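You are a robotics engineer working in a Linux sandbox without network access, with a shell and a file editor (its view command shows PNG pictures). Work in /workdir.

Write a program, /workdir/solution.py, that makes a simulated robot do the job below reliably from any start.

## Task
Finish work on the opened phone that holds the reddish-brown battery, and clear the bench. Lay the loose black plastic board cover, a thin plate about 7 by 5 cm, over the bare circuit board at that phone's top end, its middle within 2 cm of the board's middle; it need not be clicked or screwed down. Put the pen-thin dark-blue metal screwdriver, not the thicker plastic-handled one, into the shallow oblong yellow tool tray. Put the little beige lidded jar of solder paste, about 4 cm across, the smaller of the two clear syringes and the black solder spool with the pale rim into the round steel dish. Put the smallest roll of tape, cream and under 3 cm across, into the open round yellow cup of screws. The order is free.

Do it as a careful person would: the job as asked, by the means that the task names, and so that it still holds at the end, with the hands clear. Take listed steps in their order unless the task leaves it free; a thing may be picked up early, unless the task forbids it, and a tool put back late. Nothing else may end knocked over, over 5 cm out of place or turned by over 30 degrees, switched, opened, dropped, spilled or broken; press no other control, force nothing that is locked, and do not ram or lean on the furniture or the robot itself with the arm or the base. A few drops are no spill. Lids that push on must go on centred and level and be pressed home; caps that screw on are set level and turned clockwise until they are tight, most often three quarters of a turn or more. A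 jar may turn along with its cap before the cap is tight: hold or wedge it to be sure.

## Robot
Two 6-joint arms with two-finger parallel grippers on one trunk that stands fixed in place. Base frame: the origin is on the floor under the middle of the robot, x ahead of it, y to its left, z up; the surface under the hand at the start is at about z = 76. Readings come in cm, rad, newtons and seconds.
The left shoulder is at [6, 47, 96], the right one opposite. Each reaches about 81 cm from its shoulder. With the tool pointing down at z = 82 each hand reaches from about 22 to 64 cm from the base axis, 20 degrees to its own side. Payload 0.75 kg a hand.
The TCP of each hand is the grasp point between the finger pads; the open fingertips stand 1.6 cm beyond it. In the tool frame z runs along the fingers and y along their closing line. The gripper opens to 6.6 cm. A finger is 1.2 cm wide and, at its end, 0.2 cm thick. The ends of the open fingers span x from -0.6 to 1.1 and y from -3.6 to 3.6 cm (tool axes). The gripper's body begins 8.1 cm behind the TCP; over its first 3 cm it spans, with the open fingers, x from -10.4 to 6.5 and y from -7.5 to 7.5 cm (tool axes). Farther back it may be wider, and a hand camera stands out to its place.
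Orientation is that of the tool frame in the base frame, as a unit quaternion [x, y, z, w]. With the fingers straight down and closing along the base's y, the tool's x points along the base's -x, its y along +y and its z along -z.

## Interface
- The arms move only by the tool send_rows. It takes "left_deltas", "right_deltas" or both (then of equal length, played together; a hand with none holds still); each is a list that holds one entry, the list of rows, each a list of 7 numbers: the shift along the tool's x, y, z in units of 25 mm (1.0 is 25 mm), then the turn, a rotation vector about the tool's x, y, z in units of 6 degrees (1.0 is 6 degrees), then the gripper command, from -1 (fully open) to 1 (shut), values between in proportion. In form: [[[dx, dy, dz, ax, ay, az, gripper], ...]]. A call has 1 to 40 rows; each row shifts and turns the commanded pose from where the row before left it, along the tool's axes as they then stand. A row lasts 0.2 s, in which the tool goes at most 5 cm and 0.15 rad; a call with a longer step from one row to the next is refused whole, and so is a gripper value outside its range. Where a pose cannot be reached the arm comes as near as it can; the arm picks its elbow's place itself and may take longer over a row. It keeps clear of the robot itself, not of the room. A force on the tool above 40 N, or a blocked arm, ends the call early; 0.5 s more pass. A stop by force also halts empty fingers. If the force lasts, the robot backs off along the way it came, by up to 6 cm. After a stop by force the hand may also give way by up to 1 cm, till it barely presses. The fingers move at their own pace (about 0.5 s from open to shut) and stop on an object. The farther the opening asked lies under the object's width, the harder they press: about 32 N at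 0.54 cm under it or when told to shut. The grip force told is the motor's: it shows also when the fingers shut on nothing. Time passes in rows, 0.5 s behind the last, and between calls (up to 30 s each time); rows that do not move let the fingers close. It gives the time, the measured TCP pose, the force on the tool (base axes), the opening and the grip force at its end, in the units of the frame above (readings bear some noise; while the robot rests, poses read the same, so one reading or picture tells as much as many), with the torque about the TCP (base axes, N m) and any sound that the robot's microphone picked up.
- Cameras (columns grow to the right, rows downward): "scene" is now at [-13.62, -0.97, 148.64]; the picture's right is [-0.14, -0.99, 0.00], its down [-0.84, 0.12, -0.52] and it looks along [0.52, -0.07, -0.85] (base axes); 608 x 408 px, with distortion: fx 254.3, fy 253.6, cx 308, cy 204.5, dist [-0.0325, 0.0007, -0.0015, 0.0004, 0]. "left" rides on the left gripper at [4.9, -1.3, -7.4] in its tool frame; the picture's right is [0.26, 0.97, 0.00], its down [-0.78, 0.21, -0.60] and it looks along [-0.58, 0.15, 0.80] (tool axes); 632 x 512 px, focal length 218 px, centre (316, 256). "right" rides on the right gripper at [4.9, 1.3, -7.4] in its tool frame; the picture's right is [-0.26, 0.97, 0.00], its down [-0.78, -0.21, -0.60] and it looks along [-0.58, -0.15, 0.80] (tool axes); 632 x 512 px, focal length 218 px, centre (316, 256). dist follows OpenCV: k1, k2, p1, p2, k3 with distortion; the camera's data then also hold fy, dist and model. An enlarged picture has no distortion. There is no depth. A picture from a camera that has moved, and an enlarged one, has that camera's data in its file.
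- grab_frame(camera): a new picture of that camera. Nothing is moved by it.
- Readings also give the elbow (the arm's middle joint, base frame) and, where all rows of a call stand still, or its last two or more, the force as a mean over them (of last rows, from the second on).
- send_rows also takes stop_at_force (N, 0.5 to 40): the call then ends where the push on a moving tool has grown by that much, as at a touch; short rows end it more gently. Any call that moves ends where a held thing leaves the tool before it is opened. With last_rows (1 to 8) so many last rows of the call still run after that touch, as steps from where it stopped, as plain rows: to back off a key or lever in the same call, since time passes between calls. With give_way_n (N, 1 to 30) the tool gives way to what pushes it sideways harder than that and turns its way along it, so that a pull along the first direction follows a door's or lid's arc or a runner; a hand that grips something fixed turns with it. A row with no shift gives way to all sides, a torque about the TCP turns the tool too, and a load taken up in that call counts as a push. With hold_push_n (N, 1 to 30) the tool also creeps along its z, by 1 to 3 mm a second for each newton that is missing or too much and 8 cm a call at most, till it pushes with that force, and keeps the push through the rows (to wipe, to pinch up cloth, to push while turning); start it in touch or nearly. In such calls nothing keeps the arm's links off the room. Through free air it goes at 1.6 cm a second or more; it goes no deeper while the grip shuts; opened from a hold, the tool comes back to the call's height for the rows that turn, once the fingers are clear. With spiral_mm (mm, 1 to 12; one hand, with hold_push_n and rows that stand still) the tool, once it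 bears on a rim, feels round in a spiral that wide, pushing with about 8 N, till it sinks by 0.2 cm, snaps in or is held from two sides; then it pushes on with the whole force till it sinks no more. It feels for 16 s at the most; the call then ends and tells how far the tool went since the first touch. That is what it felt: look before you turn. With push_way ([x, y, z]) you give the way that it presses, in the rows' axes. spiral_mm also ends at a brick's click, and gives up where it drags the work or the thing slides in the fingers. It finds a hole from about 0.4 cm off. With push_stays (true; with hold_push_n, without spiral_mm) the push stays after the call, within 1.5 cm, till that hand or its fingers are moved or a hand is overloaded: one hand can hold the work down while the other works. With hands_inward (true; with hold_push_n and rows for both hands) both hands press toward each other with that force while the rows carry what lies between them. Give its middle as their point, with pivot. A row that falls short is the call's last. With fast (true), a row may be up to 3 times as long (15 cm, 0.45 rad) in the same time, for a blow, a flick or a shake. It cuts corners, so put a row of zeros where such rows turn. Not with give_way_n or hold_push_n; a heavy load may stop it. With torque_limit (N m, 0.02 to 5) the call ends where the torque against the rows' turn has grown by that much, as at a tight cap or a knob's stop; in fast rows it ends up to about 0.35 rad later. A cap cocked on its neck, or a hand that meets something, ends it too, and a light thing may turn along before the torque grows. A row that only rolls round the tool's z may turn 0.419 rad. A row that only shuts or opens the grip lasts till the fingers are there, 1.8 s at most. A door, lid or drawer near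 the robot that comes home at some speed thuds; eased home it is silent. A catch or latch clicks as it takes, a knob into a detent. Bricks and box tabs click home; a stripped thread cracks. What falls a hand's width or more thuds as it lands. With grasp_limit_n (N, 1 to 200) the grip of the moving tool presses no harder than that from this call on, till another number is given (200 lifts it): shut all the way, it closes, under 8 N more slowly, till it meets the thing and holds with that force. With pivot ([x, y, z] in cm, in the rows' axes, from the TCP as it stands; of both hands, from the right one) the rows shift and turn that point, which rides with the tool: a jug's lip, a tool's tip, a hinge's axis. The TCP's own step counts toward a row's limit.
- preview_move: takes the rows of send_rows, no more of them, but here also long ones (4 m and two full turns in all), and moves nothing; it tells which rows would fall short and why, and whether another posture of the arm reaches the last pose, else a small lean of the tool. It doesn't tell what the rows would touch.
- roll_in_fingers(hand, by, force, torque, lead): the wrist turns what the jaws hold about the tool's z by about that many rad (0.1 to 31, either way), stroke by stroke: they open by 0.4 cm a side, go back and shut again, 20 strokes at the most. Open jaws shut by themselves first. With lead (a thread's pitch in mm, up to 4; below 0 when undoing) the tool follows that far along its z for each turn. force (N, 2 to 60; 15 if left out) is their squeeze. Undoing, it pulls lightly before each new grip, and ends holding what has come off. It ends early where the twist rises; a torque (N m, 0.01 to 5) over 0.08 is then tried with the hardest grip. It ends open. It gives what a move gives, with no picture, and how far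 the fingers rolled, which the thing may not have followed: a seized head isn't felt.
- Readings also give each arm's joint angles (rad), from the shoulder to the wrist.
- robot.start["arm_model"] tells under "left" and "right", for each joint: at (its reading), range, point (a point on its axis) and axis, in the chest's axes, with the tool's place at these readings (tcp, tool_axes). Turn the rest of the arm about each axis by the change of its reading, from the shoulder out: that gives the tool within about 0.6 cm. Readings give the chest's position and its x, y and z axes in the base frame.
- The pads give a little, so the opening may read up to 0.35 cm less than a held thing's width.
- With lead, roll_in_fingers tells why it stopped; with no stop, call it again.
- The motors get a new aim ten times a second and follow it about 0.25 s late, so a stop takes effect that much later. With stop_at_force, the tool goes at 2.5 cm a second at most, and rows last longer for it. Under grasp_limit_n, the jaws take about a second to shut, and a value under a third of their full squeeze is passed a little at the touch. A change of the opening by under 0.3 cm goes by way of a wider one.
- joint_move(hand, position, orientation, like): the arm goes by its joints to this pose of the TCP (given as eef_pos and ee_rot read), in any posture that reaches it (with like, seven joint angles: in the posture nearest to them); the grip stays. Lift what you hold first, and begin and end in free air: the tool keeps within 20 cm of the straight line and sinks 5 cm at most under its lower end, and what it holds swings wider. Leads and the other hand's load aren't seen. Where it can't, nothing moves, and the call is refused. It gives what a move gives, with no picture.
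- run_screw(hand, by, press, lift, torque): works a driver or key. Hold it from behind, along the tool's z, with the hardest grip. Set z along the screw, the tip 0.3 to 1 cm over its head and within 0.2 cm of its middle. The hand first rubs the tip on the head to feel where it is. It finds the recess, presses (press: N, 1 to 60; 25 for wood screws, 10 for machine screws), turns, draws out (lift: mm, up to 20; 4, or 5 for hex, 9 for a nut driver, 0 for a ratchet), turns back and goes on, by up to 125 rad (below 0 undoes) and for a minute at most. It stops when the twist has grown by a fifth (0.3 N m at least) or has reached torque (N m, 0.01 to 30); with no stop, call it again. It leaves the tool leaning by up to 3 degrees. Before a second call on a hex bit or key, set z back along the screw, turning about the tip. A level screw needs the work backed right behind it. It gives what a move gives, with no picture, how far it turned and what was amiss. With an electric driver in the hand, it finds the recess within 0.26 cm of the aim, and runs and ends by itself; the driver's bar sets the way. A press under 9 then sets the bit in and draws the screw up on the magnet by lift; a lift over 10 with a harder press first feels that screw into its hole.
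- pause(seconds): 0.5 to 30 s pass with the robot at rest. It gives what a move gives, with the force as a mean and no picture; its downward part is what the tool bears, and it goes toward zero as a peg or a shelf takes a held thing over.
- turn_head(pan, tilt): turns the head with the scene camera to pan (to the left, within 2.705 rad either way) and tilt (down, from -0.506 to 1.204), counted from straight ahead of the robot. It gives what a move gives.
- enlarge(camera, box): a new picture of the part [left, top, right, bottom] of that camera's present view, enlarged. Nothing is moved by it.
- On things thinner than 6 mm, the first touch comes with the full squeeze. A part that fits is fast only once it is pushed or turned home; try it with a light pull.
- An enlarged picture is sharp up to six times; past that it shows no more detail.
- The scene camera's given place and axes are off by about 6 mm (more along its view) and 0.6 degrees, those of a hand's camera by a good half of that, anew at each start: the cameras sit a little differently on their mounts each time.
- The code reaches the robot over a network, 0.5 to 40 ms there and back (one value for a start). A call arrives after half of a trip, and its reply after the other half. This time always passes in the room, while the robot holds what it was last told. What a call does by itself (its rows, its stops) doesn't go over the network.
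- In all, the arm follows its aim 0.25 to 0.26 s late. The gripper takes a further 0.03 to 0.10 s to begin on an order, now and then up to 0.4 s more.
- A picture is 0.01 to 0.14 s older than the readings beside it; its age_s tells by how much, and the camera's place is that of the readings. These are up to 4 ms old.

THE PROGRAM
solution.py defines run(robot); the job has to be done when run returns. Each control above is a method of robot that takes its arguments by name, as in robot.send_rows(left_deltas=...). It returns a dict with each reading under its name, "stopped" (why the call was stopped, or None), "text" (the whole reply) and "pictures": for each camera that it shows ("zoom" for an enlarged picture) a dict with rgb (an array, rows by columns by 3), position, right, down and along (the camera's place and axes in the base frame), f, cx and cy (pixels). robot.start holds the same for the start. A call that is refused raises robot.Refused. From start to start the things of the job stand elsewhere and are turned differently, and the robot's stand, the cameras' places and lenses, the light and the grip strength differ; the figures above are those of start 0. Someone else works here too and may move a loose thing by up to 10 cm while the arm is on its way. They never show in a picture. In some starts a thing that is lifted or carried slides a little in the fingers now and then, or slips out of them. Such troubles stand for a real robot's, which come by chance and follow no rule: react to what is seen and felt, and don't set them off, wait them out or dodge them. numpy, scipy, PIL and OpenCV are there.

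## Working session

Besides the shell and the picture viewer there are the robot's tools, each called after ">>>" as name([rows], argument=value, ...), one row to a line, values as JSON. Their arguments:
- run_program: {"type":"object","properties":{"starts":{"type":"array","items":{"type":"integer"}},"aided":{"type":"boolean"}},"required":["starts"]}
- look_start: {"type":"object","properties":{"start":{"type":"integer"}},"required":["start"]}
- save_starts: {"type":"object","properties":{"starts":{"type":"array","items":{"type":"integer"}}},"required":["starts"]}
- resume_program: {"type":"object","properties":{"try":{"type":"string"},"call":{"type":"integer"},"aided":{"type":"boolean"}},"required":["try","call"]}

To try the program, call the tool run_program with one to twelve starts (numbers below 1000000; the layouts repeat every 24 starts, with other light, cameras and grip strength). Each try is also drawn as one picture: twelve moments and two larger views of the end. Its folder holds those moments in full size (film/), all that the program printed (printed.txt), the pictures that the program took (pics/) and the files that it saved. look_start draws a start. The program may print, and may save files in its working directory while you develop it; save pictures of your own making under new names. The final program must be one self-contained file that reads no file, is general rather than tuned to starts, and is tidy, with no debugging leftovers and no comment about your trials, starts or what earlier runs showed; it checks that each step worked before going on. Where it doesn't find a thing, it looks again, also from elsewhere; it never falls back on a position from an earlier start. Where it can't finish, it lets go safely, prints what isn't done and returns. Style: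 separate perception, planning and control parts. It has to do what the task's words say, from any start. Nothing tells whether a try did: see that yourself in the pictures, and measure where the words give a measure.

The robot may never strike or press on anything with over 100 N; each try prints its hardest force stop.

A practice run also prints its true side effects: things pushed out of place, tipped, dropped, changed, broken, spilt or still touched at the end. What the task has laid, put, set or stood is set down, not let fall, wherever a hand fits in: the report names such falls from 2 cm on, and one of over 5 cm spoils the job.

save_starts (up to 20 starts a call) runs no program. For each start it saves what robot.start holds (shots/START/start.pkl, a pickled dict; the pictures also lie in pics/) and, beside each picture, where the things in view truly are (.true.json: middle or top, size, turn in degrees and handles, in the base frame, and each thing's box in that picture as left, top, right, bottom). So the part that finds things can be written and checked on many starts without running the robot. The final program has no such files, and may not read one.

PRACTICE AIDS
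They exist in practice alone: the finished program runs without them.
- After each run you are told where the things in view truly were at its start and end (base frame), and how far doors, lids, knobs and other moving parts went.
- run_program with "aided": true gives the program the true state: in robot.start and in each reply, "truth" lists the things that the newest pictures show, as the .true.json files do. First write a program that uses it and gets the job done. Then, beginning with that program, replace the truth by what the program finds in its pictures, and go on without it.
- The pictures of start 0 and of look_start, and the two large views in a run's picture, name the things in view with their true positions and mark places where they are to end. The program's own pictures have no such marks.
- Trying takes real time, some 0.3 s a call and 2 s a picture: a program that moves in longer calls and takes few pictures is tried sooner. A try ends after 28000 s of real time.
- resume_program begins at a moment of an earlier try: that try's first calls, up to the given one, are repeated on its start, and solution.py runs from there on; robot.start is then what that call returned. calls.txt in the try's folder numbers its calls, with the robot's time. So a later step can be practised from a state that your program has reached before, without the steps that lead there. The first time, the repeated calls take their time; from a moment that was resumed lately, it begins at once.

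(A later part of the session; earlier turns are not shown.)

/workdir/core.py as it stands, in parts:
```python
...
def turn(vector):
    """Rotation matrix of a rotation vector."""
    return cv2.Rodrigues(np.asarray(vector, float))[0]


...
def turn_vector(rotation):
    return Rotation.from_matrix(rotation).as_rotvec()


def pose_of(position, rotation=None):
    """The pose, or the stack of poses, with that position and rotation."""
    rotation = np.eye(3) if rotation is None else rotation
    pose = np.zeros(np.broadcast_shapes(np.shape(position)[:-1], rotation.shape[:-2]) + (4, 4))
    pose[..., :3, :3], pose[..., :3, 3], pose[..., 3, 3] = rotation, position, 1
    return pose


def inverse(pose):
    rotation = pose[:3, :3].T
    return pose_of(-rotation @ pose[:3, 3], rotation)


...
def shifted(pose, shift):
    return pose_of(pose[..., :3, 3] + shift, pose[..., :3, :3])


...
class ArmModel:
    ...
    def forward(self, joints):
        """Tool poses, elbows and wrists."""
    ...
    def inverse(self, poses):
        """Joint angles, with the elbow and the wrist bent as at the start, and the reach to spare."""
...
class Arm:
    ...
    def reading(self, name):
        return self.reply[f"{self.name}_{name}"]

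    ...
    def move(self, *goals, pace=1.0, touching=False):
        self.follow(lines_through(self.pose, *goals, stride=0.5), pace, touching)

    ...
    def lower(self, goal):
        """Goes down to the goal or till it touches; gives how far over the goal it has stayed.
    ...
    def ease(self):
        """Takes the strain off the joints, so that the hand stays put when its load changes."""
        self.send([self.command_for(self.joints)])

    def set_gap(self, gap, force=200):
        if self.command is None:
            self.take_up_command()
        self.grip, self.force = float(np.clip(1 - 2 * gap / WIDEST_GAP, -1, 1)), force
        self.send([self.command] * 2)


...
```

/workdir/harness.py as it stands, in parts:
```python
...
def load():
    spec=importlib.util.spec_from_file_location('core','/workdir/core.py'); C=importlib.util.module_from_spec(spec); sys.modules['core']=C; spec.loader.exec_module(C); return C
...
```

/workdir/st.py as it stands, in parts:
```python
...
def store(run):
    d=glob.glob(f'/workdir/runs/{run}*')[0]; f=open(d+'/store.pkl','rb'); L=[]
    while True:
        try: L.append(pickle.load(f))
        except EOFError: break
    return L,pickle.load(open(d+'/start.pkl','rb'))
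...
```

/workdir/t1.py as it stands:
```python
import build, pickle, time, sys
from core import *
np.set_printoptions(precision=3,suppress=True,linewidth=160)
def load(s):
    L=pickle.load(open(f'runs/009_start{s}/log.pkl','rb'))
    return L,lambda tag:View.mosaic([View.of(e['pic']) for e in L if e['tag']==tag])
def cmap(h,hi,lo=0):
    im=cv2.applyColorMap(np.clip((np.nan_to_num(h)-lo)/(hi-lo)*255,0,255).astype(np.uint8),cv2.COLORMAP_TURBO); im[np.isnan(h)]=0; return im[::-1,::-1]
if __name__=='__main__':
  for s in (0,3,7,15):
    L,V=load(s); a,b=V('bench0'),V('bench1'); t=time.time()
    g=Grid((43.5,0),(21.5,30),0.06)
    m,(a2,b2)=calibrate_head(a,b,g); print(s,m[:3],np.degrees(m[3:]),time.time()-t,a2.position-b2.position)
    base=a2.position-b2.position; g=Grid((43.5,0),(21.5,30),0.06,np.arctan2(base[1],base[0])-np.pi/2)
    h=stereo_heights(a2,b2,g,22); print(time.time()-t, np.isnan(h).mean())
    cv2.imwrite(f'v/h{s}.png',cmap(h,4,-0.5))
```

```bash
cd /workdir; awk '/ATTEMPT screwdriver 1/,/ATTEMPT small tape/' runs/015_start45/log.txt | grep -vE "found (steel|screw cup|board|tool|solder|small)|SURVEY" | cut -c1-190; grep -E "TROUBLE in (send|attempt)|STOPPED|SOUND" runs/015_start4{1,7}/log.txt | cut -c1-220
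```

```text
[79 110] ATTEMPT screwdriver 1
[79 110] PLAN screwdriver right costs 0.49 0.17 pick [41.98 -0.56 77.7 ] tilt 10.0->67 xh 157.9 put [43.1  -7.38 78.57] tilt 0.0->0 xh -143.3 [0.   0.   1.35] 6.4s
[80 140]   grip right (2.4,) -> 2.38 0.0 [  3.04 -26.26 104.36] tilt 1.2->89 xh -82.6 F [1.0, 0.8, 1.1]
[81 146]   move right [41.98 -0.56 82.7 ] tilt 10.0->67 xh 157.9 off [-0.15 -0.07  0.15] [-0.1  0.2 -0.1] F [-7.8, -9.3, 4.5] gap 2.38
[82 146]   look right  (409, 269, 299) jump 0.40 5.3 res 0.00 0.0 at [41.93 -0.74 82.48] tilt 8.0->47 xh 161.2 0.8s
[82 146]   confirm screwdriver [40.27  0.39 76.5 ] yaw 337.3 pitch 0.0 sc 0.64 | from screwdriver [40.34  0.33 76.5 ] yaw 337.9 pitch 0.0 sc 0.62 [(82, [40.2, 0.4, 76.5], 68.0, 1)] 0.1s
[83 149]   move right [41.9  -0.52 79.5 ] tilt 10.0->67 xh 157.3 off [0.07 0.02 0.19] [ 0.3 -0.6 -0.1] F [1.7, 4.2, 5.4] gap 2.38
[84 149]   look right  (274, 168, 177) jump 0.05 0.1 res 0.01 0.0 at [41.97 -0.52 79.74] tilt 10.5->64 xh 157.2 0.5s
[84 149]   confirm screwdriver [40.27  0.4  76.5 ] yaw 337.9 pitch 0.0 sc 0.59 | from screwdriver [40.27  0.39 76.5 ] yaw 337.3 pitch 0.0 sc 0.64 [(84, [40.2, 0.4, 76.5], 68.0, 1)] 0.0s
[85 151]   move right [41.9  -0.52 78.5 ] tilt 10.0->67 xh 157.3 off [ 0.11 -0.04 -0.26] [-0.2 -0.1 -0.1] F [-15.0, -18.1, 1.9] gap 2.38
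[89 156]   grip right (0, 15) -> 0.02 25.8 [42.24 -0.19 78.4 ] tilt 10.3->67 xh 157.4 F [4.3, 7.7, 2.3]
[90 157]   grip right (2.4,) -> 2.4 0.1 [42.21 -0.21 78.38] tilt 10.1->67 xh 157.3 F [-9.9, -10.0, 0.8]
[91 159]   move right [42.21 -0.21 83.38] tilt 10.1->67 xh 157.3 off [-0.03 -0.15 -0.68] [-0.6  0.4 -0.1] F [0.4, -0.6, -8.0] gap 2.4
[92 159]   look right  (409, 275, 295) jump 0.07 0.1 res 0.02 0.0 at [42.17 -0.32 82.65] tilt 9.4->69 xh 157.2 0.8s
[92 159] TROUBLE in run : the fingers got no good hold of the screwdriver
[92 159] TROUBLE in attempt : the fingers got no good hold of the screwdriver
[93 166]   move right [  3. -26. 104.] tilt 0.0->98 xh -82.6 off [-0.08  0.23  0.43] [1.2 0.1 0.3] F [-0.8, 11.8, 3.5] gap 2.4
[105 170]   found opened phone [38.63 10.76 76.  ] yaw 324.5 pitch 0.0 sc 0.52 [0.52, 0.37]
[105 170]   found screwdriver [40.94  1.67 76.52] yaw 331.6 pitch 0.6 sc 0.62 [0.62, 0.48]
[105 170] ATTEMPT screwdriver 2
[105 170] PLAN screwdriver right costs 1.94 0.36 pick [41.84  0.94 77.74] tilt 10.0->58 xh -28.4 put [42.54 -9.19 78.55] tilt 0.0->0 xh -36.9 [0.   0.   1.33] 3.6s
[106 191]   grip right (2.4,) -> 2.4 0.1 [  2.96 -25.99 104.4 ] tilt 1.1->99 xh -82.1 F [-0.2, 4.7, -0.1]
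[107 197]   move right [41.84  0.94 82.74] tilt 10.0->58 xh -28.4 off [ 0.01 -0.11 -0.17] [-0.1  0.5  0.2] F [-2.1, -2.1, 4.8] gap 2.4
[108 197]   look right  (406, 227, 177) jump 0.04 0.4 res 0.01 0.2 at [41.84  0.8  82.59] tilt 9.9->62 xh -28.2 0.8s
[108 197]   confirm screwdriver [41.03  1.67 76.52] yaw 330.4 pitch 0.6 sc 0.58 | from screwdriver [40.94  1.67 76.52] yaw 331.6 pitch 0.6 sc 0.62 [(108, [40.9, 1.7, 76.5], 62.0, 1)] 0.0s
[109 199]   move right [41.91  0.93 79.54] tilt 10.0->57 xh -29.6 off [0.09 0.03 0.26] [0.1 0.  0.1] F [2.2, 2.8, 5.2] gap 2.4
[110 199]   look right  (308, 163, 132) jump 0.02 0.1 res 0.01 0.1 at [41.99  0.94 79.81] tilt 10.0->57 xh -29.5 0.6s
[110 199]   confirm screwdriver [40.99  1.65 76.52] yaw 331.3 pitch 0.6 sc 0.58 | from screwdriver [41.03  1.67 76.52] yaw 330.4 pitch 0.6 sc 0.58 [(110, [40.9, 1.7, 76.5], 62.0, 1)] 0.1s
[111 202]   move right [41.91  0.93 78.54] tilt 10.0->57 xh -29.6 off [ 0.03 -0.    0.01] [0.  0.3 0. ] F [2.7, 2.6, 5.7] gap 2.4
[115 206]   grip right (0, 15) -> 0.78 20.4 [41.95  0.95 77.83] tilt 10.1->57 xh -29.5 F [3.9, 5.3, 0.2]
[116 208]   move right [41.95  0.95 79.73] tilt 10.1->57 xh -29.5 off [-0.06 -0.21 -0.78] [-1.1  0.6 -0.1] F [0.9, -1.2, -9.0] gap 0.78
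[117 211]   move right [42.56 -9.21 81.65] tilt 0.1->110 xh -36.8 off [-0.19 -0.13 -0.2 ] [-0.4  0.   0. ] F [14.7, 15.0, -7.3] gap 0.78
[118 211]   look right  (175, 131, 84) jump 0.06 0.1 res 0.02 0.0 at [42.34 -9.28 81.45] tilt 0.3->-109 xh -36.8 0.5s
[118 211]   inhand true [-1.39  0.05  1.34] expected [-1.17  0.    1.3 ] 53.0 9
[118 211]   confirm tool tray [41.69 -8.54 76.  ] yaw -0.5 pitch 0.0 sc 0.57 | from tool tray [41.62 -8.5  76.  ] yaw -0.3 pitch 0.0 sc 0.58 [(118, [41.8, -8.6, 76.7], -90.0, 0)] 0.1s
[119 213]   move right [42.56 -9.21 79.53] tilt 0.1->110 xh -36.8 off [-0.11 -0.21 -0.11] [-0.4  0.1 -0.3] F [-12.2, -13.0, 4.4] gap 0.78
[123 217]   grip right (1.4500000000000002,) -> 1.48 0.1 [42.64 -9.2  78.74] tilt 0.4->53 xh -36.9 F [9.7, 9.9, -1.5]
[124 219]   move right [42.64 -9.2  83.74] tilt 0.4->53 xh -36.9 off [-0.16 -0.17  0.01] [-0.3  0.4 -0.1] F [-0.4, 0.0, -8.2] gap 1.48
[125 219]   look right  (333, 255, 197) jump 0.03 0.1 res 0.01 0.1 at [42.49 -9.39 83.73] tilt 0.2->139 xh -36.9 0.8s
[126 226]   move right [  3. -26. 104.] tilt 0.0->98 xh -82.6 off [0.07 0.17 0.35] [0.9 0.2 0.3] F [-0.3, 11.5, 4.0] gap 1.48
[138 230]   found opened phone [38.74 10.87 76.  ] yaw 325.9 pitch 0.0 sc 0.53 [0.53, 0.36]
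[138 230]   found screwdriver [41.6 -8.6 77.2] yaw 323.6 pitch 0.0 sc 0.61 [0.61, 0.46]
[138 230] ATTEMPT small tape roll 1
runs/015_start41/log.txt:[189 357] STOPPED send_rows stopped in row 2 (left hand): the held thing left the tool; the commanded pose is now the measured one
runs/015_start41/log.txt:[195 363] TROUBLE in attempt : the solder paste jar slipped out of the fingers
runs/015_start41/log.txt:[255 476] TROUBLE in attempt : the fingers got no good hold of the solder spool
runs/015_start47/log.txt:[93 159] TROUBLE in attempt : the fingers got no good hold of the screwdriver
```

```bash
cd /workdir; cat > t33.py <<'E'
from st import *
class Rb: pass
np.set_printoptions(precision=1,suppress=True,linewidth=200)
for a in sys.argv[1:]:
    run,lo,hi=a.split(':'); L,s=store(run); rb=Rb(); rb.start=s; A={h:Arm(rb,h) for h in HANDS}
    for e in L:
        if e['what']=='move' and int(lo)<=e['n']<=int(hi):
            arm=A[e['hand']]; T,_,w=arm.nominal.forward(e['q']); reach=np.linalg.norm((w-arm.nominal.shoulder)[:2])
            print(e['n'],'r%.0f z%.1f'%(reach,T[2,3]),'q0',(1000*e['q0'])[:3].round(),'moved',(1000*(e['q']-e['q0']))[:3].round(),'lead',(1000*(e['cmd']-e['q']))[:3],'lack',(1000*(e['aim']-e['q']))[:3],'b',1000*e['bias'][1:3],'f',1000*e['fr'][1:3])
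E
python3 t33.py 015_start45:80:91 015_start47:80:91; awk '/ATTEMPT screwdriver 1/,/ATTEMPT screwdriver 2/' runs/015_start47/log.txt | grep -E "move|grip" | cut -c1-190;  awk '/ATTEMPT solder spool 1/,/ATTEMPT solder spool 2/' runs/015_start41/log.txt | grep -E "move|grip" | cut -c1-190; sed -n 85,90p runs/015_start45/calls.txt
```

```text
81 r55 z82.8 q0 [1715. -510. 2106.] moved [ -819.  1369. -1106.] lead [-3.3 -6.9 -4. ] lack [-0.8  4.9 -3.8] b [ 5.1 -1.4] f [16.8  4.4]
83 r55 z80.1 q0 [ 895.  859. 1000.] moved [-16.  19.  66.] lead [ -4.3   0.4 -13.6] lack [ -1.2   8.2 -10.6] b [ 8.  -4.9] f [20.1  1.8]
85 r55 z78.6 q0 [ 879.  879. 1066.] moved [ -2.  33. -13.] lead [-2.9 -8.4 -8.1] lack [ 0.8 -6.8  4.5] b [ 5.6 -3.3] f [17.4  1.8]
91 r55 z83.1 q0 [ 876.  923. 1025.] moved [ -1. -60. -36.] lead [  1.  -54.7  -8.2] lack [  1.1 -13.    2.9] b [ 2.1 -2.3] f [21.4  1.8]
81 r53 z82.8 q0 [1753. -492. 2098.] moved [-719. 1294. -933.] lead [  1.1 -13.1   8.8] lack [ 2.7 -6.9  8.4] b [2.  2.4] f [15.5 10.2]
83 r53 z79.9 q0 [1034.  802. 1165.] moved [13. 41. 26.] lead [ 2.4 -4.7 -0.8] lack [-3.4  6.6 -6.9] b [ 4.3 -0.2] f [18.1  7.3]
85 r53 z80.0 q0 [1047.  843. 1191.] moved [-1.  4. -8.] lead [ -1.8  -5.7 -13.7] lack [-2.4  0.7 -0.3] b [ 4.5 -0.3] f [18.4  7.4]
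86 r53 z78.7 q0 [1046.  847. 1183.] moved [-2. 23.  1.] lead [-1.7 -8.6  2. ] lack [-0.8 -2.7  1.2] b [3.6 0. ] f [17.3  7.8]
[80 140]   grip right (2.4,) -> 2.39 0.1 [  3.14 -26.29 104.18] tilt 1.0->94 xh -82.8 F [-0.8, 2.4, -1.8]
[81 146]   move right [41.14 -4.88 82.56] tilt 20.6->-22 xh -22.2 off [ 0.09 -0.1  -0.15] [-0.2  0.2 -0.7] F [3.4, 5.1, 4.6] gap 2.39
[83 148]   move right [40.89 -4.73 79.36] tilt 20.6->-22 xh -22.8 off [-0.27  0.1   0.13] [0.2 0.2 0.3] F [2.5, 3.7, 5.1] gap 2.39
[85 150]   move right [40.89 -4.73 79.5 ] tilt 20.6->-22 xh -22.8 off [-0.08  0.05  0.04] [-0.1 -0.1  0.1] F [-10.8, -18.7, 2.1] gap 2.39
[86 151]   move right [40.89 -4.73 78.36] tilt 20.6->-22 xh -22.8 off [-0.03 -0.   -0.11] [-0.2  0.   0.3] F [-0.3, 1.1, 5.3] gap 2.39
[90 156]   grip right (0, 15) -> 0.78 16.8 [40.87 -4.75 77.59] tilt 20.6->-23 xh -22.7 F [3.2, 5.3, 0.6]
[91 157]   grip right (2.4,) -> 2.37 0.1 [40.87 -4.75 77.6 ] tilt 20.6->-23 xh -22.7 F [-1.8, -4.1, -1.1]
[92 159]   move right [40.87 -4.75 82.6 ] tilt 20.6->-23 xh -22.7 off [-0.14 -0.08 -0.3 ] [-0.1  0.4 -0.2] F [-1.5, -2.5, -8.5] gap 2.37
[94 166]   move right [  3. -26. 104.] tilt 0.0->-80 xh -82.6 off [0.06 0.09 0.18] [ 0.9 -0.1 -0. ] F [-1.0, 11.5, 5.5] gap 2.37
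[243 458]   grip right (5.55,) -> 5.51 0.0 [  3.06 -26.34 104.36] tilt 0.9->89 xh -82.5 F [1.4, -2.6, -0.6]
[244 464]   move right [54.18  0.16 83.66] tilt 33.0->23 xh 24.0 off [-0.   -0.15 -0.26] [-0.7  0.2 -0.1] F [0.8, 1.7, 5.1] gap 5.51
[246 467]   move right [54.29  0.16 80.46] tilt 33.0->23 xh 24.0 off [ 0.   -0.1  -0.14] [-0.1  0.3 -0.1] F [3.3, 4.8, 4.9] gap 5.51
[248 469]   move right [54.29  0.16 79.46] tilt 33.0->24 xh 24.0 off [-0.16  0.07 -0.07] [-0.2  0.   0.2] F [3.0, 2.4, 5.2] gap 5.51
[252 473]   grip right (0, 15) -> 4.52 14.8 [54.04  0.26 78.4 ] tilt 32.9->24 xh 24.0 F [12.3, 13.9, 1.3]
[253 474]   grip right (5.55,) -> 5.56 0.0 [54.07  0.25 78.39] tilt 33.1->24 xh 23.9 F [-9.3, -11.4, 0.4]
[254 476]   move right [54.07  0.25 83.39] tilt 33.1->24 xh 23.9 off [-0.16 -0.25 -1.46] [-1.   0.7 -0.3] F [0.4, -2.0, -8.5] gap 5.56
[256 484]   move right [  3. -26. 104.] tilt 0.0->-82 xh -82.6 off [-0.04 -0.08  0.08] [-0.   0.2  0.2] F [-0.8, 11.2, 4.5] gap 5.56
85 150.9 s send_rows
86 151.8 s send_rows
87 152.8 s send_rows
88 153.5 s send_rows
89 155.5 s send_rows
90 156.6 s send_rows
```

```bash
cd /workdir; cp solution.py stub.py; cat > solution.py <<'E'
import sys,pickle
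sys.path.insert(0,'/workdir')
import numpy as np, harness
def run(robot):
    C=harness.load(); arm=C.Arm(robot,'right'); rec=[]
    f=C.Arm.send
    def send(a,cm):
        f(a,cm); rec.append(dict(cmd=a.command,pose=a.read_pose,tag=tag[0],**{k:np.array(a.reading(k)) for k in('joint angles','ft_force','wrist_torque')}))
    C.Arm.send=send; tag=['go']; rng=np.random.default_rng(0)
    for i in range(4):
        g=C.pose_of((40+rng.uniform(0,2),-1+rng.uniform(-1,1),90),C.turn(np.radians(-22)*C.UP)@C.DOWN)
        tag[0]='hover'; arm.move(C.shifted(g,[0.5,0.5,5]),pace=2)
        tag[0]='near'; arm.move(C.shifted(g,3.5*C.UP),C.shifted(g,1.8*C.UP))
        tag[0]='lower'; arm.lower(g)
        tag[0]='ease'; arm.ease()
        tag[0]='grip'; arm.set_gap(0,15); arm.set_gap(2.4)
    pickle.dump((rec,robot.start),open('rec.pkl','wb'))
E
cat > t34.py <<'E'
from st import *
class Rb: pass
np.set_printoptions(precision=1,suppress=True,linewidth=200)
rec,s=pickle.load(open(sys.argv[1]+'/rec.pkl','rb')); rb=Rb(); rb.start=s; arm=Arm(rb,'right'); m=arm.nominal
for r in rec[:int(sys.argv[2])]:
    q=r['joint angles'][m.real]; qi=m.inverse(r['pose'])[0]; c=m.inverse(r['cmd'])[0]; T=m.forward(q)[0]
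    J=np.array([np.r_[(m.forward(q+d)[0]-T)[:3,3]/100,turn_vector(m.forward(q+d)[0][:3,:3]@T[:3,:3].T)]/1e-4 for d in np.eye(6)*1e-4])
    tau=J@np.r_[r['ft_force'],r['wrist_torque']]
    print('%-5s'%r['tag'],'z%.2f'%r['pose'][2,3],'q',(1000*q[1:3]).round(),'inv-q',1000*(qi-q)[1:3],'pose-fk',10*(r['pose']-T)[:3,3],'c-q',1000*(c-q)[:3],'tau',tau[:3])
E
```

```text
(no output)
```

>>> run_program(starts=[45], aided=true)

```text
start 45: the program crashed; ended at 0 s after 0 calls; force stops 0; side effects: none; picture: runs/016_start45/film.png
truly, at the start (base frame, cm): board cover middle [30.0, 4.0, 76.1], turned -90.0 degrees; opened phone middle [38.8, 10.8, 76.4], turned -125.0 degrees; solder paste jar middle [26.5, 12.0, 77.4], turned -90.0 degrees; steel dish middle [27.4, -6.4, 77.8], turned -7.0 degrees; precision screwdriver middle [40.2, 0.4, 76.5], turned 68.0 degrees; tool tray middle [41.8, -8.6, 76.7], turned -90.0 degrees; small syringe middle [50.8, 0.3, 77.5], turned -88.0 degrees; solder spool middle [54.6, 0.9, 77.5], turned -90.0 degrees; small tape roll middle [36.4, 0.3, 76.5], turned -89.0 degrees; screw cup middle [41.2, 23.7, 77.7], turned -90.0 degrees; earbud middle [37.0, 29.8, 104.9], turned -92.0 degrees; neckband pod middle [33.1, 31.0, 102.9], turned 138.0 degrees; charging cable middle [40.8, 34.0, 104.4]; neckband pod middle [36.8, 30.0, 117.2], turned -180.0 degrees; phone plug middle [45.5, 31.3, 91.8], turned 116.0 degrees; lid middle [26.5, 12.0, 78.5], turned -90.0 degrees
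truly, at the end (base frame, cm): board cover middle [30.0, 4.0, 76.1], turned -90.0 degrees; opened phone middle [38.8, 10.8, 76.4], turned -125.0 degrees; solder paste jar middle [26.5, 12.0, 77.4], turned -90.0 degrees; steel dish middle [27.4, -6.4, 77.8], turned -7.0 degrees; precision screwdriver middle [40.2, 0.4, 76.5], turned 68.0 degrees; tool tray middle [41.8, -8.6, 76.7], turned -90.0 degrees; small syringe middle [50.8, 0.3, 77.5], turned -88.0 degrees; solder spool middle [54.6, 0.9, 77.5], turned -90.0 degrees; small tape roll middle [36.4, 0.3, 76.5], turned -89.0 degrees; screw cup middle [41.2, 23.7, 77.7], turned -90.0 degrees; earbud middle [37.0, 29.8, 104.9], turned -92.0 degrees; neckband pod middle [33.1, 31.0, 102.9], turned 138.0 degrees; charging cable middle [40.8, 34.0, 104.4]; neckband pod middle [36.8, 30.0, 117.2], turned -180.0 degrees; phone plug middle [45.5, 31.3, 91.8], turned 116.0 degrees; lid middle [26.5, 12.0, 78.5], turned -90.0 degrees
Traceback (most recent call last):
  File "solution.py", line 12, in run
    tag[0]='hover'; arm.move(C.shifted(g,[0.5,0.5,5]),pace=2)
                    ~~~~~~~~^^^^^^^^^^^^^^^^^^^^^^^^^^^^^^^^^
  File "/workdir/core.py", line 1557, in move
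    self.follow(lines_through(self.pose, *goals, stride=0.5), pace, touching)
    ~~~~~~~~~~~^^^^^^^^^^^^^^^^^^^^^^^^^^^^^^^^^^^^^^^^^^^^^^^^^^^^^^^^^^^^^^
  File "/workdir/core.py", line 1541, in follow
    raise Trouble(f"the {self.name} hand's way is out of reach")
core.Trouble: the right hand's way is out of reach
```

```bash
cd /workdir; cp stub.py solution.py; python3 t34.py runs/016_start45 30
```

```text
Traceback (most recent call last):
  File "/workdir/t34.py", line 4, in <module>
    rec,s=pickle.load(open(sys.argv[1]+'/rec.pkl','rb')); rb=Rb(); rb.start=s; arm=Arm(rb,'right'); m=arm.nominal
                      ~~~~^^^^^^^^^^^^^^^^^^^^^^^^^^^^^
FileNotFoundError: [Errno 2] No such file or directory: 'runs/016_start45/rec.pkl'
```

```bash
cd /workdir; cp runs/016_start45/solution.py solution.py; sed -i 's/-1+rng.uniform(-1,1),90/-3.5+rng.uniform(-.5,.5),83/; s/40+rng.uniform(0,2)/40+rng.uniform(0,1)/; s/    for i in range(4):/    arm.follow(arm.model.forward(C.joint_way(arm.model,[arm.pose,C.pose_of((38,-6,92),C.DOWN)]))[0],3)\n    for i in range(4):/' solution.py
```

```text
(no output)
```

>>> run_program(starts=[45], aided=true)

```text
start 45: the program ran to its end; ended at 52 s after 35 calls; force stops 0; side effects: none; picture: runs/017_start45/film.png
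truly, at the start (base frame, cm): board cover middle [30.0, 4.0, 76.1], turned -90.0 degrees; opened phone middle [38.8, 10.8, 76.4], turned -125.0 degrees; solder paste jar middle [26.5, 12.0, 77.4], turned -90.0 degrees; steel dish middle [27.4, -6.4, 77.8], turned -7.0 degrees; precision screwdriver middle [40.2, 0.4, 76.5], turned 68.0 degrees; tool tray middle [41.8, -8.6, 76.7], turned -90.0 degrees; small syringe middle [50.8, 0.3, 77.5], turned -88.0 degrees; solder spool middle [54.6, 0.9, 77.5], turned -90.0 degrees; small tape roll middle [36.4, 0.3, 76.5], turned -89.0 degrees; screw cup middle [41.2, 23.7, 77.7], turned -90.0 degrees; earbud middle [37.0, 29.8, 104.9], turned -92.0 degrees; neckband pod middle [33.1, 31.0, 102.9], turned 138.0 degrees; charging cable middle [40.8, 34.0, 104.4]; neckband pod middle [36.8, 30.0, 117.2], turned -180.0 degrees; phone plug middle [45.5, 31.3, 91.8], turned 116.0 degrees; lid middle [26.5, 12.0, 78.5], turned -90.0 degrees
truly, at the end (base frame, cm): board cover middle [30.0, 4.0, 76.1], turned -90.0 degrees; opened phone middle [38.8, 10.8, 76.4], turned -125.0 degrees; solder paste jar middle [26.5, 12.0, 77.4], turned -90.0 degrees; steel dish middle [27.4, -6.4, 77.8], turned -7.0 degrees; precision screwdriver middle [40.2, 0.4, 76.5], turned 68.0 degrees; tool tray middle [41.8, -8.6, 76.7], turned -90.0 degrees; solder spool middle [54.6, 0.9, 77.5], turned -90.0 degrees; small tape roll middle [36.4, 0.3, 76.5], turned -89.0 degrees; screw cup middle [41.2, 23.7, 77.7], turned -90.0 degrees; screen guard pack middle [42.4, -7.3, 76.5], turned 90.0 degrees; pry card middle [41.8, -10.8, 76.5], turned -88.0 degrees; shield strip middle [43.2, -11.2, 76.6], turned -86.0 degrees; plastic clip middle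 [38.0, -11.2, 76.5], turned -10.0 degrees; sealed part pack middle [51.4, -3.3, 76.3], turned -110.0 degrees; lid middle [39.2, -15.7, 80.5], turned 75.0 degrees; heat shield middle [49.8, 4.5, 76.5], turned -100.0 degrees
truly, parts that move: syringe plunger slides from 0 (shut) to 25 (open) mm: -0 at the start, -0 to -0 on the way, -0 at the end
```

```bash
cd /workdir; cp stub.py solution.py; python3 t34.py runs/017_start45 32
```

```text
go    z92.13 q [ 627. 1103.] inv-q [-0.3 -1.6] pose-fk [0.  0.3 0.6] c-q [-3.1 -9.3 -9.2] tau [0.5 1.6 5.4]
hover z88.11 q [831. 864.] inv-q [ 1.2 -1.4] pose-fk [-0.1 -0.  -0.2] c-q [ -0.1   0.1 -25.7] tau [0.5 2.3 6.1]
near  z84.64 q [845. 958.] inv-q [-1.9  1.6] pose-fk [0.  0.3 0.6] c-q [  3.5 -12.4   9.9] tau [-0.2 -3.2 -1.9]
lower z83.58 q [846. 988.] inv-q [ 2.  -1.4] pose-fk [-0.  -0.3 -0.7] c-q [ 1.1 -7.7 -2. ] tau [-0.3  0.7  3.6]
lower z83.40 q [850. 988.] inv-q [0.1 0.9] pose-fk [-0.2  0.  -0.3] c-q [ 1.1 -6.4  3.4] tau [ 0.3 -2.7 -1.6]
lower z82.82 q [860. 990.] inv-q [ 0.8 -1.6] pose-fk [0.1 0.2 0. ] c-q [  1.1 -11.5   5.9] tau [-0.1 -0.9  0.8]
ease  z82.83 q [859. 991.] inv-q [ 0.8 -1. ] pose-fk [ 0.   0.2 -0.1] c-q [  0.4 -27.5 -10.2] tau [-0.1  2.5  1.9]
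grip  z82.85 q [859. 991.] inv-q [ 1.9 -3.9] pose-fk [-0.3  0.1  0.1] c-q [  0.4 -27.5 -10.2] tau [-0.2  1.7  1.8]
grip  z82.91 q [859. 990.] inv-q [ 1.1 -3.4] pose-fk [0.  0.6 0.4] c-q [  0.4 -27.5  -9.2] tau [0.3 3.3 4.3]
hover z88.05 q [820. 888.] inv-q [ 0.4 -1.2] pose-fk [ 0.5 -0.3  0.2] c-q [  1.9 -56.   -2.2] tau [ 0.4  2.5 -1. ]
near  z84.95 q [ 812. 1011.] inv-q [-0.6 -2. ] pose-fk [0.3 0.4 0.9] c-q [ -0.5 -10.2   5. ] tau [-0.3 -2.9 -2.1]
lower z83.78 q [ 824. 1028.] inv-q [ 0.1 -2.7] pose-fk [0.3 0.5 0.7] c-q [ -3.3 -11.    5.2] tau [ 0.4 -2.6 -1.1]
lower z83.39 q [ 826. 1035.] inv-q [ 0.5 -0.8] pose-fk [ 0.   0.1 -0.1] c-q [-3.3 -7.5  3.4] tau [-0.5 -2.6 -1.8]
lower z82.91 q [ 833. 1040.] inv-q [ 0.6 -2.5] pose-fk [0.1 0.3 0.4] c-q [-3.3 -9.6  2.7] tau [-0.2 -2.8 -2.1]
ease  z83.12 q [ 833. 1033.] inv-q [-0.2 -1.4] pose-fk [0.2 0.  0.5] c-q [ -1.1 -31.8   3.5] tau [0.7 3.  4.7]
grip  z83.19 q [ 833. 1031.] inv-q [-0.9 -0.5] pose-fk [0.1 0.4 0.6] c-q [ -1.1 -31.8   5.5] tau [ 0.  -1.3 -2. ]
grip  z83.19 q [ 833. 1031.] inv-q [-1.2  0.2] pose-fk [0.1 0.3 0.6] c-q [ -1.1 -31.8   5.5] tau [ 0.  -0.5 -1.6]
hover z88.15 q [874. 780.] inv-q [-0.3  2.8] pose-fk [ 0.  -0.  -0.7] c-q [-4.4 -8.8 -7.4] tau [0.4 3.7 6.9]
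near  z84.70 q [867. 913.] inv-q [ 0.7 -2.5] pose-fk [-0.3  0.7  0.3] c-q [ -0.9 -11.4   6.6] tau [0.3 0.4 3.2]
lower z83.92 q [871. 930.] inv-q [ 2.6 -4.1] pose-fk [-0.3  0.5 -0.3] c-q [ 3.9 -7.4  4.9] tau [-0.2 -3.1 -1.8]
lower z83.34 q [881. 930.] inv-q [ 1.3 -1. ] pose-fk [ 0.  -0.1 -0.5] c-q [  1.9 -12.4  10.7] tau [-0.5 -2.  -0.5]
lower z83.20 q [883. 932.] inv-q [ 0.9 -1.2] pose-fk [ 0.2 -0.1 -0.2] c-q [  1.9 -10.4  12.8] tau [-0.9 -3.  -2. ]
lower z83.00 q [885. 935.] inv-q [ 1.4 -2.2] pose-fk [ 0.   0.2 -0.2] c-q [  1.9 -10.1  12.2] tau [-0.5 -3.6 -2.6]
ease  z83.40 q [885. 922.] inv-q [-0.4  0.5] pose-fk [0.2 0.  0.1] c-q [  0.8 -31.2  10.3] tau [-0.5  2.4  4. ]
grip  z83.42 q [885. 922.] inv-q [ 0.4 -1.6] pose-fk [0.4 0.1 0.3] c-q [  0.8 -31.2  10.3] tau [0.  1.1 2. ]
grip  z83.43 q [885. 922.] inv-q [ 0.9 -3. ] pose-fk [0.5 0.2 0.4] c-q [  0.8 -31.2  10.3] tau [0.5 0.8 1.9]
hover z88.99 q [852. 798.] inv-q [-0.  -2.1] pose-fk [ 0.4 -0.1  0.7] c-q [  2.8 -45.5   3.4] tau [-0.2  3.3  3.6]
near  z84.47 q [848. 956.] inv-q [ 0.7 -1.2] pose-fk [ 0.3 -0.3 -0. ] c-q [  2.2  -6.9 -10. ] tau [-0.3 -2.9 -3. ]
lower z83.66 q [866. 949.] inv-q [-0.   0.5] pose-fk [-0.  -0.4 -0.1] c-q [ -0.4 -11.6  -0.6] tau [-0.   2.1  6.1]
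lower z83.50 q [869. 949.] inv-q [ 0.5 -0.7] pose-fk [ 0.2 -0.1 -0. ] c-q [-0.4 -9.6  5.2] tau [ 0.1 -2.2 -0.5]
lower z83.00 q [878. 949.] inv-q [-0.4  0.9] pose-fk [ 0.4 -0.2 -0. ] c-q [ -0.4 -13.3  10.6] tau [-0.4 -1.   1.1]
ease  z83.44 q [880. 930.] inv-q [ 0.3 -0.4] pose-fk [ 0.  -0.5 -0. ] c-q [ -0.2 -31.6  19.8] tau [0.3 0.  1.2]
```

```bash
cd /workdir; ls; wc -l src/*.py; cat stub.py; cat build.py
```

```text
__pycache__
build.py
core.py
d10.py
dev.py
ed.py
fr.py
harness.py
lk.py
pics
plot.py
reg0.py
runs
shots
solution.py
src
src_old1
st.py
start0
stub.py
t1.py
t10.py
t11.py
t12.py
t13.py
t14.py
t15.py
t16.py
t17.py
t18.py
t19.py
t2.py
t20.py
t21.py
t22.py
t23.py
t24.py
t25.py
t26.py
t27.py
t28.py
t29.py
t3.py
t30.py
t31.py
t32.py
t33.py
t34.py
t4.py
t5.py
t6.py
t7.py
t8.py
t9.py
truth.py
v
  122 src/a_head.py
  298 src/b_views.py
   77 src/c_edges.py
  140 src/d_kinds.py
  220 src/e_find.py
   98 src/f_hand.py
  159 src/g_model.py
  324 src/h_plan.py
  244 src/i_control.py
  250 src/j_job.py
 1932 total
import sys
sys.path.insert(0,'/workdir')
import harness
def run(robot):
    harness.run(robot)
import glob,sys
src=''.join(open(f).read() for f in sorted(glob.glob('/workdir/src/[a-y]_*.py')))
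open('/workdir/core.py','w').write(src)
```

```bash
cd /workdir; cat src/i_control.py
```

```text
# ======================================================================================
# Control: the arms and the cameras
# ======================================================================================

FREE_PACE, CARRY_PACE, SLOW_PACE = 3.0, 1.5, 0.6   # cm a row
# About how far a command must lead each joint to make it turn against its friction.
FRICTION = np.array([2.5, 19.0, 6.0, 2.5, 3.5, 3.0]) / 1000
# Turns of the joints that are too small to be worth making.
NEGLIGIBLE = np.array([0.8, 0.8, 0.8, 1.6, 1.6, 3.2]) / 1000


def paced(way, pace):
    """Poses along a way, one for each row, at up to `pace` cm (or 0.04 rad for each) a row."""
    gaps = [pose_gap(here, there) for here, there in zip(way[:-1], way[1:])]
    marks = np.cumsum([0] + [max(distance, angle / 0.04, 1e-6) for distance, angle in gaps])
    poses, done = [], 0.0
    while done < marks[-1]:
        done += min(pace, 0.5 + done, 0.15 + 0.5 * (marks[-1] - done))
        index = min(np.searchsorted(marks, done), len(way) - 1)
        part = min((done - marks[index - 1]) / (marks[index] - marks[index - 1]), 1)
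        poses.append(between(way[index - 1], way[index], part))
    return np.array(poses)


def call(robot, control, **arguments):
    """The reply of one of the robot's controls."""
    try:
        return getattr(robot, control)(**arguments)
    except robot.Refused as refusal:
        raise Trouble(f"{control} was refused: {refusal}") from refusal


class Arm:
    """Moves one arm to true poses, in spite of the give and the friction in its joints.

    `nominal` is the arm as its readings have it, `model` the arm as its camera has found it.
    `bias` and `friction` are learnt from where each move in free air leaves the joints.
    """

    def __init__(self, robot, name):
        start = robot.start
        self.robot, self.name, self.reply = robot, name, start
        chest = pose_of(start["chest position"], np.transpose(start["chest axes"]))
        self.nominal = self.model = ArmModel(start["arm_model"][name], chest)
        self.bias, self.friction = np.zeros(6), FRICTION
        self.grip, self.force = -1.0, 200
        self.command = None

    def reading(self, name):
        return self.reply[f"{self.name}_{name}"]

    @property
    def read_pose(self):
        rotation = Rotation.from_quat(self.reading("ee_rot")).as_matrix()
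        return pose_of(self.reading("eef_pos"), rotation)

    @property
    def joints(self):
        return self.nominal.inverse(self.read_pose)[0]

    @property
    def pose(self):
        return self.model.forward(self.joints)[0]

    @property
    def gap(self):
        return self.reading("finger_gap")

    def command_for(self, joints, ways=0):
        """The command that brings the joints to these angles when they come turning these ways."""
        reach = np.linalg.norm((self.nominal.forward(joints)[2] - self.nominal.shoulder)[:2])
        sag = self.bias + [0, -0.00054 * reach, -0.006, 0, 0, 0]
        return self.nominal.forward(joints + sag + ways * self.friction)[0]

    def take_up_command(self):
        """Gives the arm a known command, which leaves it where it stands."""
        goal = self.command_for(self.joints)
        self.reply = call(self.robot, "joint_move", hand=self.name, position=goal[:3, 3].tolist(),
                          orientation=Rotation.from_matrix(goal[:3, :3]).as_quat().tolist(),
                          like=list(self.reading("joint angles")))
        self.command = goal

    def send(self, commands):
        """Runs a row for each commanded pose, and more rows where they lie far apart."""
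        if self.command is None:
            self.take_up_command()
        poses = lines_through(self.command, *commands, stride=3.5)[1:]
        for part in np.array_split(poses, (len(poses) - 1) // 40 + 1):
            steps = np.linalg.inv([self.command, *part[:-1]]) @ part
            rows = np.column_stack([steps[:, :3, 3] / 2.5,
                                    np.degrees(turn_vector(steps[:, :3, :3])) / 6,
                                    np.full(len(steps), self.grip)])
            self.reply = call(self.robot, "send_rows", grasp_limit_n=self.force,
                              **{f"{self.name}_deltas": [rows.tolist()]})
            self.command = None if self.reply["stopped"] else part[-1]
            if self.reply["stopped"]:
                raise Trouble(f"the {self.name} arm stopped: {self.reply['stopped']}")

    def follow(self, way, pace, touching=False):
        """Goes through true poses at up to `pace` cm a row, starting and ending softly."""
        aims, spare = self.model.inverse(paced(way, pace))
        if spare.min() < 0.05 or self.model.play(aims).min() < 0:
            raise Trouble(f"the {self.name} hand's way is out of reach")
        held, ways, commands = self.joints, np.zeros(6), []
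        for aim in aims:
            turning = np.abs(aim - held) > NEGLIGIBLE
            ways = np.where(turning, np.sign(aim - held), ways)
            if not commands:   # the friction is taken up before the hand sets off
                commands.append(self.command_for(held, ways))
            held = np.where(turning, aim, held)
            commands.append(self.command_for(held, ways))
        self.send(commands)
        if not touching:
            lack = np.abs(ways) * np.clip(held - self.joints, -0.01, 0.01)
            self.bias = self.bias + 0.35 * lack
            self.friction = np.clip(self.friction + 0.4 * ways * lack, 0.3 * FRICTION, 3 * FRICTION)

    def move(self, *goals, pace=1.0, touching=False):
        self.follow(lines_through(self.pose, *goals, stride=0.5), pace, touching)

    def is_at(self, goal, within):
        distance, angle = pose_gap(self.pose, goal)
        return distance < within and angle < 0.1 * within

    def line_up(self, goal):
        """Brings the hand straight over the goal, at the height that it has."""
        over = shifted(goal, (self.pose[2, 3] - goal[2, 3]) * UP)
        for _ in range(2):
            if not self.is_at(over, 0.25):
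                self.move(over)
        if not self.is_at(over, 0.8):
            raise Trouble(f"the {self.name} hand does not get to its goal")

    def lower(self, goal):
        """Goes down to the goal or till it touches; gives how far over the goal it has stayed.

        The last bit is felt out in steps, by which the friction is neither eased nor reversed.
        """
        def height():
            return self.pose[2, 3] - goal[2, 3]

        self.line_up(goal)
        learnt = self.bias, self.friction
        self.move(shifted(goal, 0.8 * UP), pace=SLOW_PACE)
        if height() > 1.6:
            self.bias, self.friction = learnt
        for _ in range(4):
            before, step = height(), min(height(), 0.45)
            if step > 0.08:
                self.send([shifted(self.command, -part * step * UP) for part in (0.6, 1)])
            if before - height() < step / 3:
                break
        return height()

    def ease(self):
        """Takes the strain off the joints, so that the hand stays put when its load changes."""
        self.send([self.command_for(self.joints)])

    def set_gap(self, gap, force=200):
        if self.command is None:
            self.take_up_command()
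        self.grip, self.force = float(np.clip(1 - 2 * gap / WIDEST_GAP, -1, 1)), force
        self.send([self.command] * 2)


class HandCamera:
    """Looks through a hand's camera, and so learns where the arm truly is."""

    def __init__(self, robot, arm):
        self.robot, self.arm = robot, arm
        given = View.of(robot.start["pictures"][arm.name]).pose
        self.mount = self.given_mount = inverse(arm.read_pose) @ given
        self.fixes = []   # joint readings, each with the tool's true pose

    def take(self):
        name = self.arm.name
        return View.of(call(self.robot, "grab_frame", camera=name)["pictures"][name])

    def calibrate(self):
        views, gaps = [], []
        for gap in (WIDEST_GAP, 4.6, 2.2):
            self.arm.set_gap(gap)
            views.append(self.take().at(self.given_mount))
            gaps.append(self.arm.gap)
        self.mount = calibrate_hand_camera(views, gaps)

    def look(self, survey, load=None):
        """A glance at the bench; `load` is the skin of a held thing, in the tool frame."""
        arm, view = self.arm, self.take()
        joints = arm.nominal.inverse(view.pose @ inverse(self.given_mount))[0]
        whole = without_fingers(view.at(self.mount), arm.gap)
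        masked = whole if load is None else whole.without(load)
        expected = masked.at(arm.model.forward(joints)[0] @ self.mount)
        known = len(self.fixes) >= 2
        view = register(expected, survey, True) if known else None
        view = view or register(expected, survey, False)
        if view is not None and (not known or pose_gap(view.pose, expected.pose)[0] < 2.0):
            self.fixes = self.fixes[-11:] + [(joints, view.pose @ inverse(self.mount))]
            arm.model = arm.nominal.fitted(*map(np.array, zip(*self.fixes)))
        elif not known:
            raise Trouble(f"the {arm.name} hand's view does not match the bench")
        pose = arm.model.forward(joints)[0] @ self.mount
        return Glance(masked.at(pose), whole.at(pose), survey)


class Head:
    """Takes enlarged pictures from several pans, whose parallax gives depth."""

    def __init__(self, robot):
        self.robot, self.error = robot, None

    def view(self, pan, tilt, area=None):
        """A sharp view of the points of an area, or of all that the camera shows."""
        call(self.robot, "turn_head", pan=pan, tilt=tilt)
        whole = View.of(call(self.robot, "grab_frame", camera="scene")["pictures"]["scene"])
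        low, high = bounds = np.array([(0, 0), whole.free.shape[::-1]])
        if area is not None:
            pixels = np.clip(whole.project(area), *bounds)
            low, high = pixels.min(0), pixels.max(0)
        size, tiles = (high - low) / 2, []
        for cell in np.ndindex(2, 2):
            box = np.clip([low + size * cell - 3, low + size * cell + size + 3], *bounds)
            box = np.rint(box).astype(int).ravel().tolist()
            tiles.append(call(self.robot, "enlarge", camera="scene", box=box)["pictures"]["zoom"])
        return View.mosaic([View.of(tile) for tile in tiles])

    def bench_pair(self, pans=(0.55, -0.55), tilt=0.93):
        area = [[x, y, BENCH_Z] for x in (22, 65) for y in (-30, 30)]
        return [self.view(pan, tilt, area) for pan in pans]

    def first_look(self):
        """The points of the room and a survey of the bench; the camera is calibrated by both."""
        views = [self.view(pan, 0.62) for pan in (0.75, 0.0, -0.75)]
        pairs = [self.bench_pair(), views[:2], views[1:]]
        self.error = calibrate_head(pairs)
        bench, *room = [[view.nudged(self.error) for view in pair] for pair in pairs]
        points = np.concatenate([room_points(*pair) for pair in room])
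        return without_strays(points, 1.0, 40), Survey(*bench)

    def survey(self, first, *aim):
        """A later survey than the first one."""
        return Survey(*[view.nudged(self.error) for view in self.bench_pair(*aim)], first)
```

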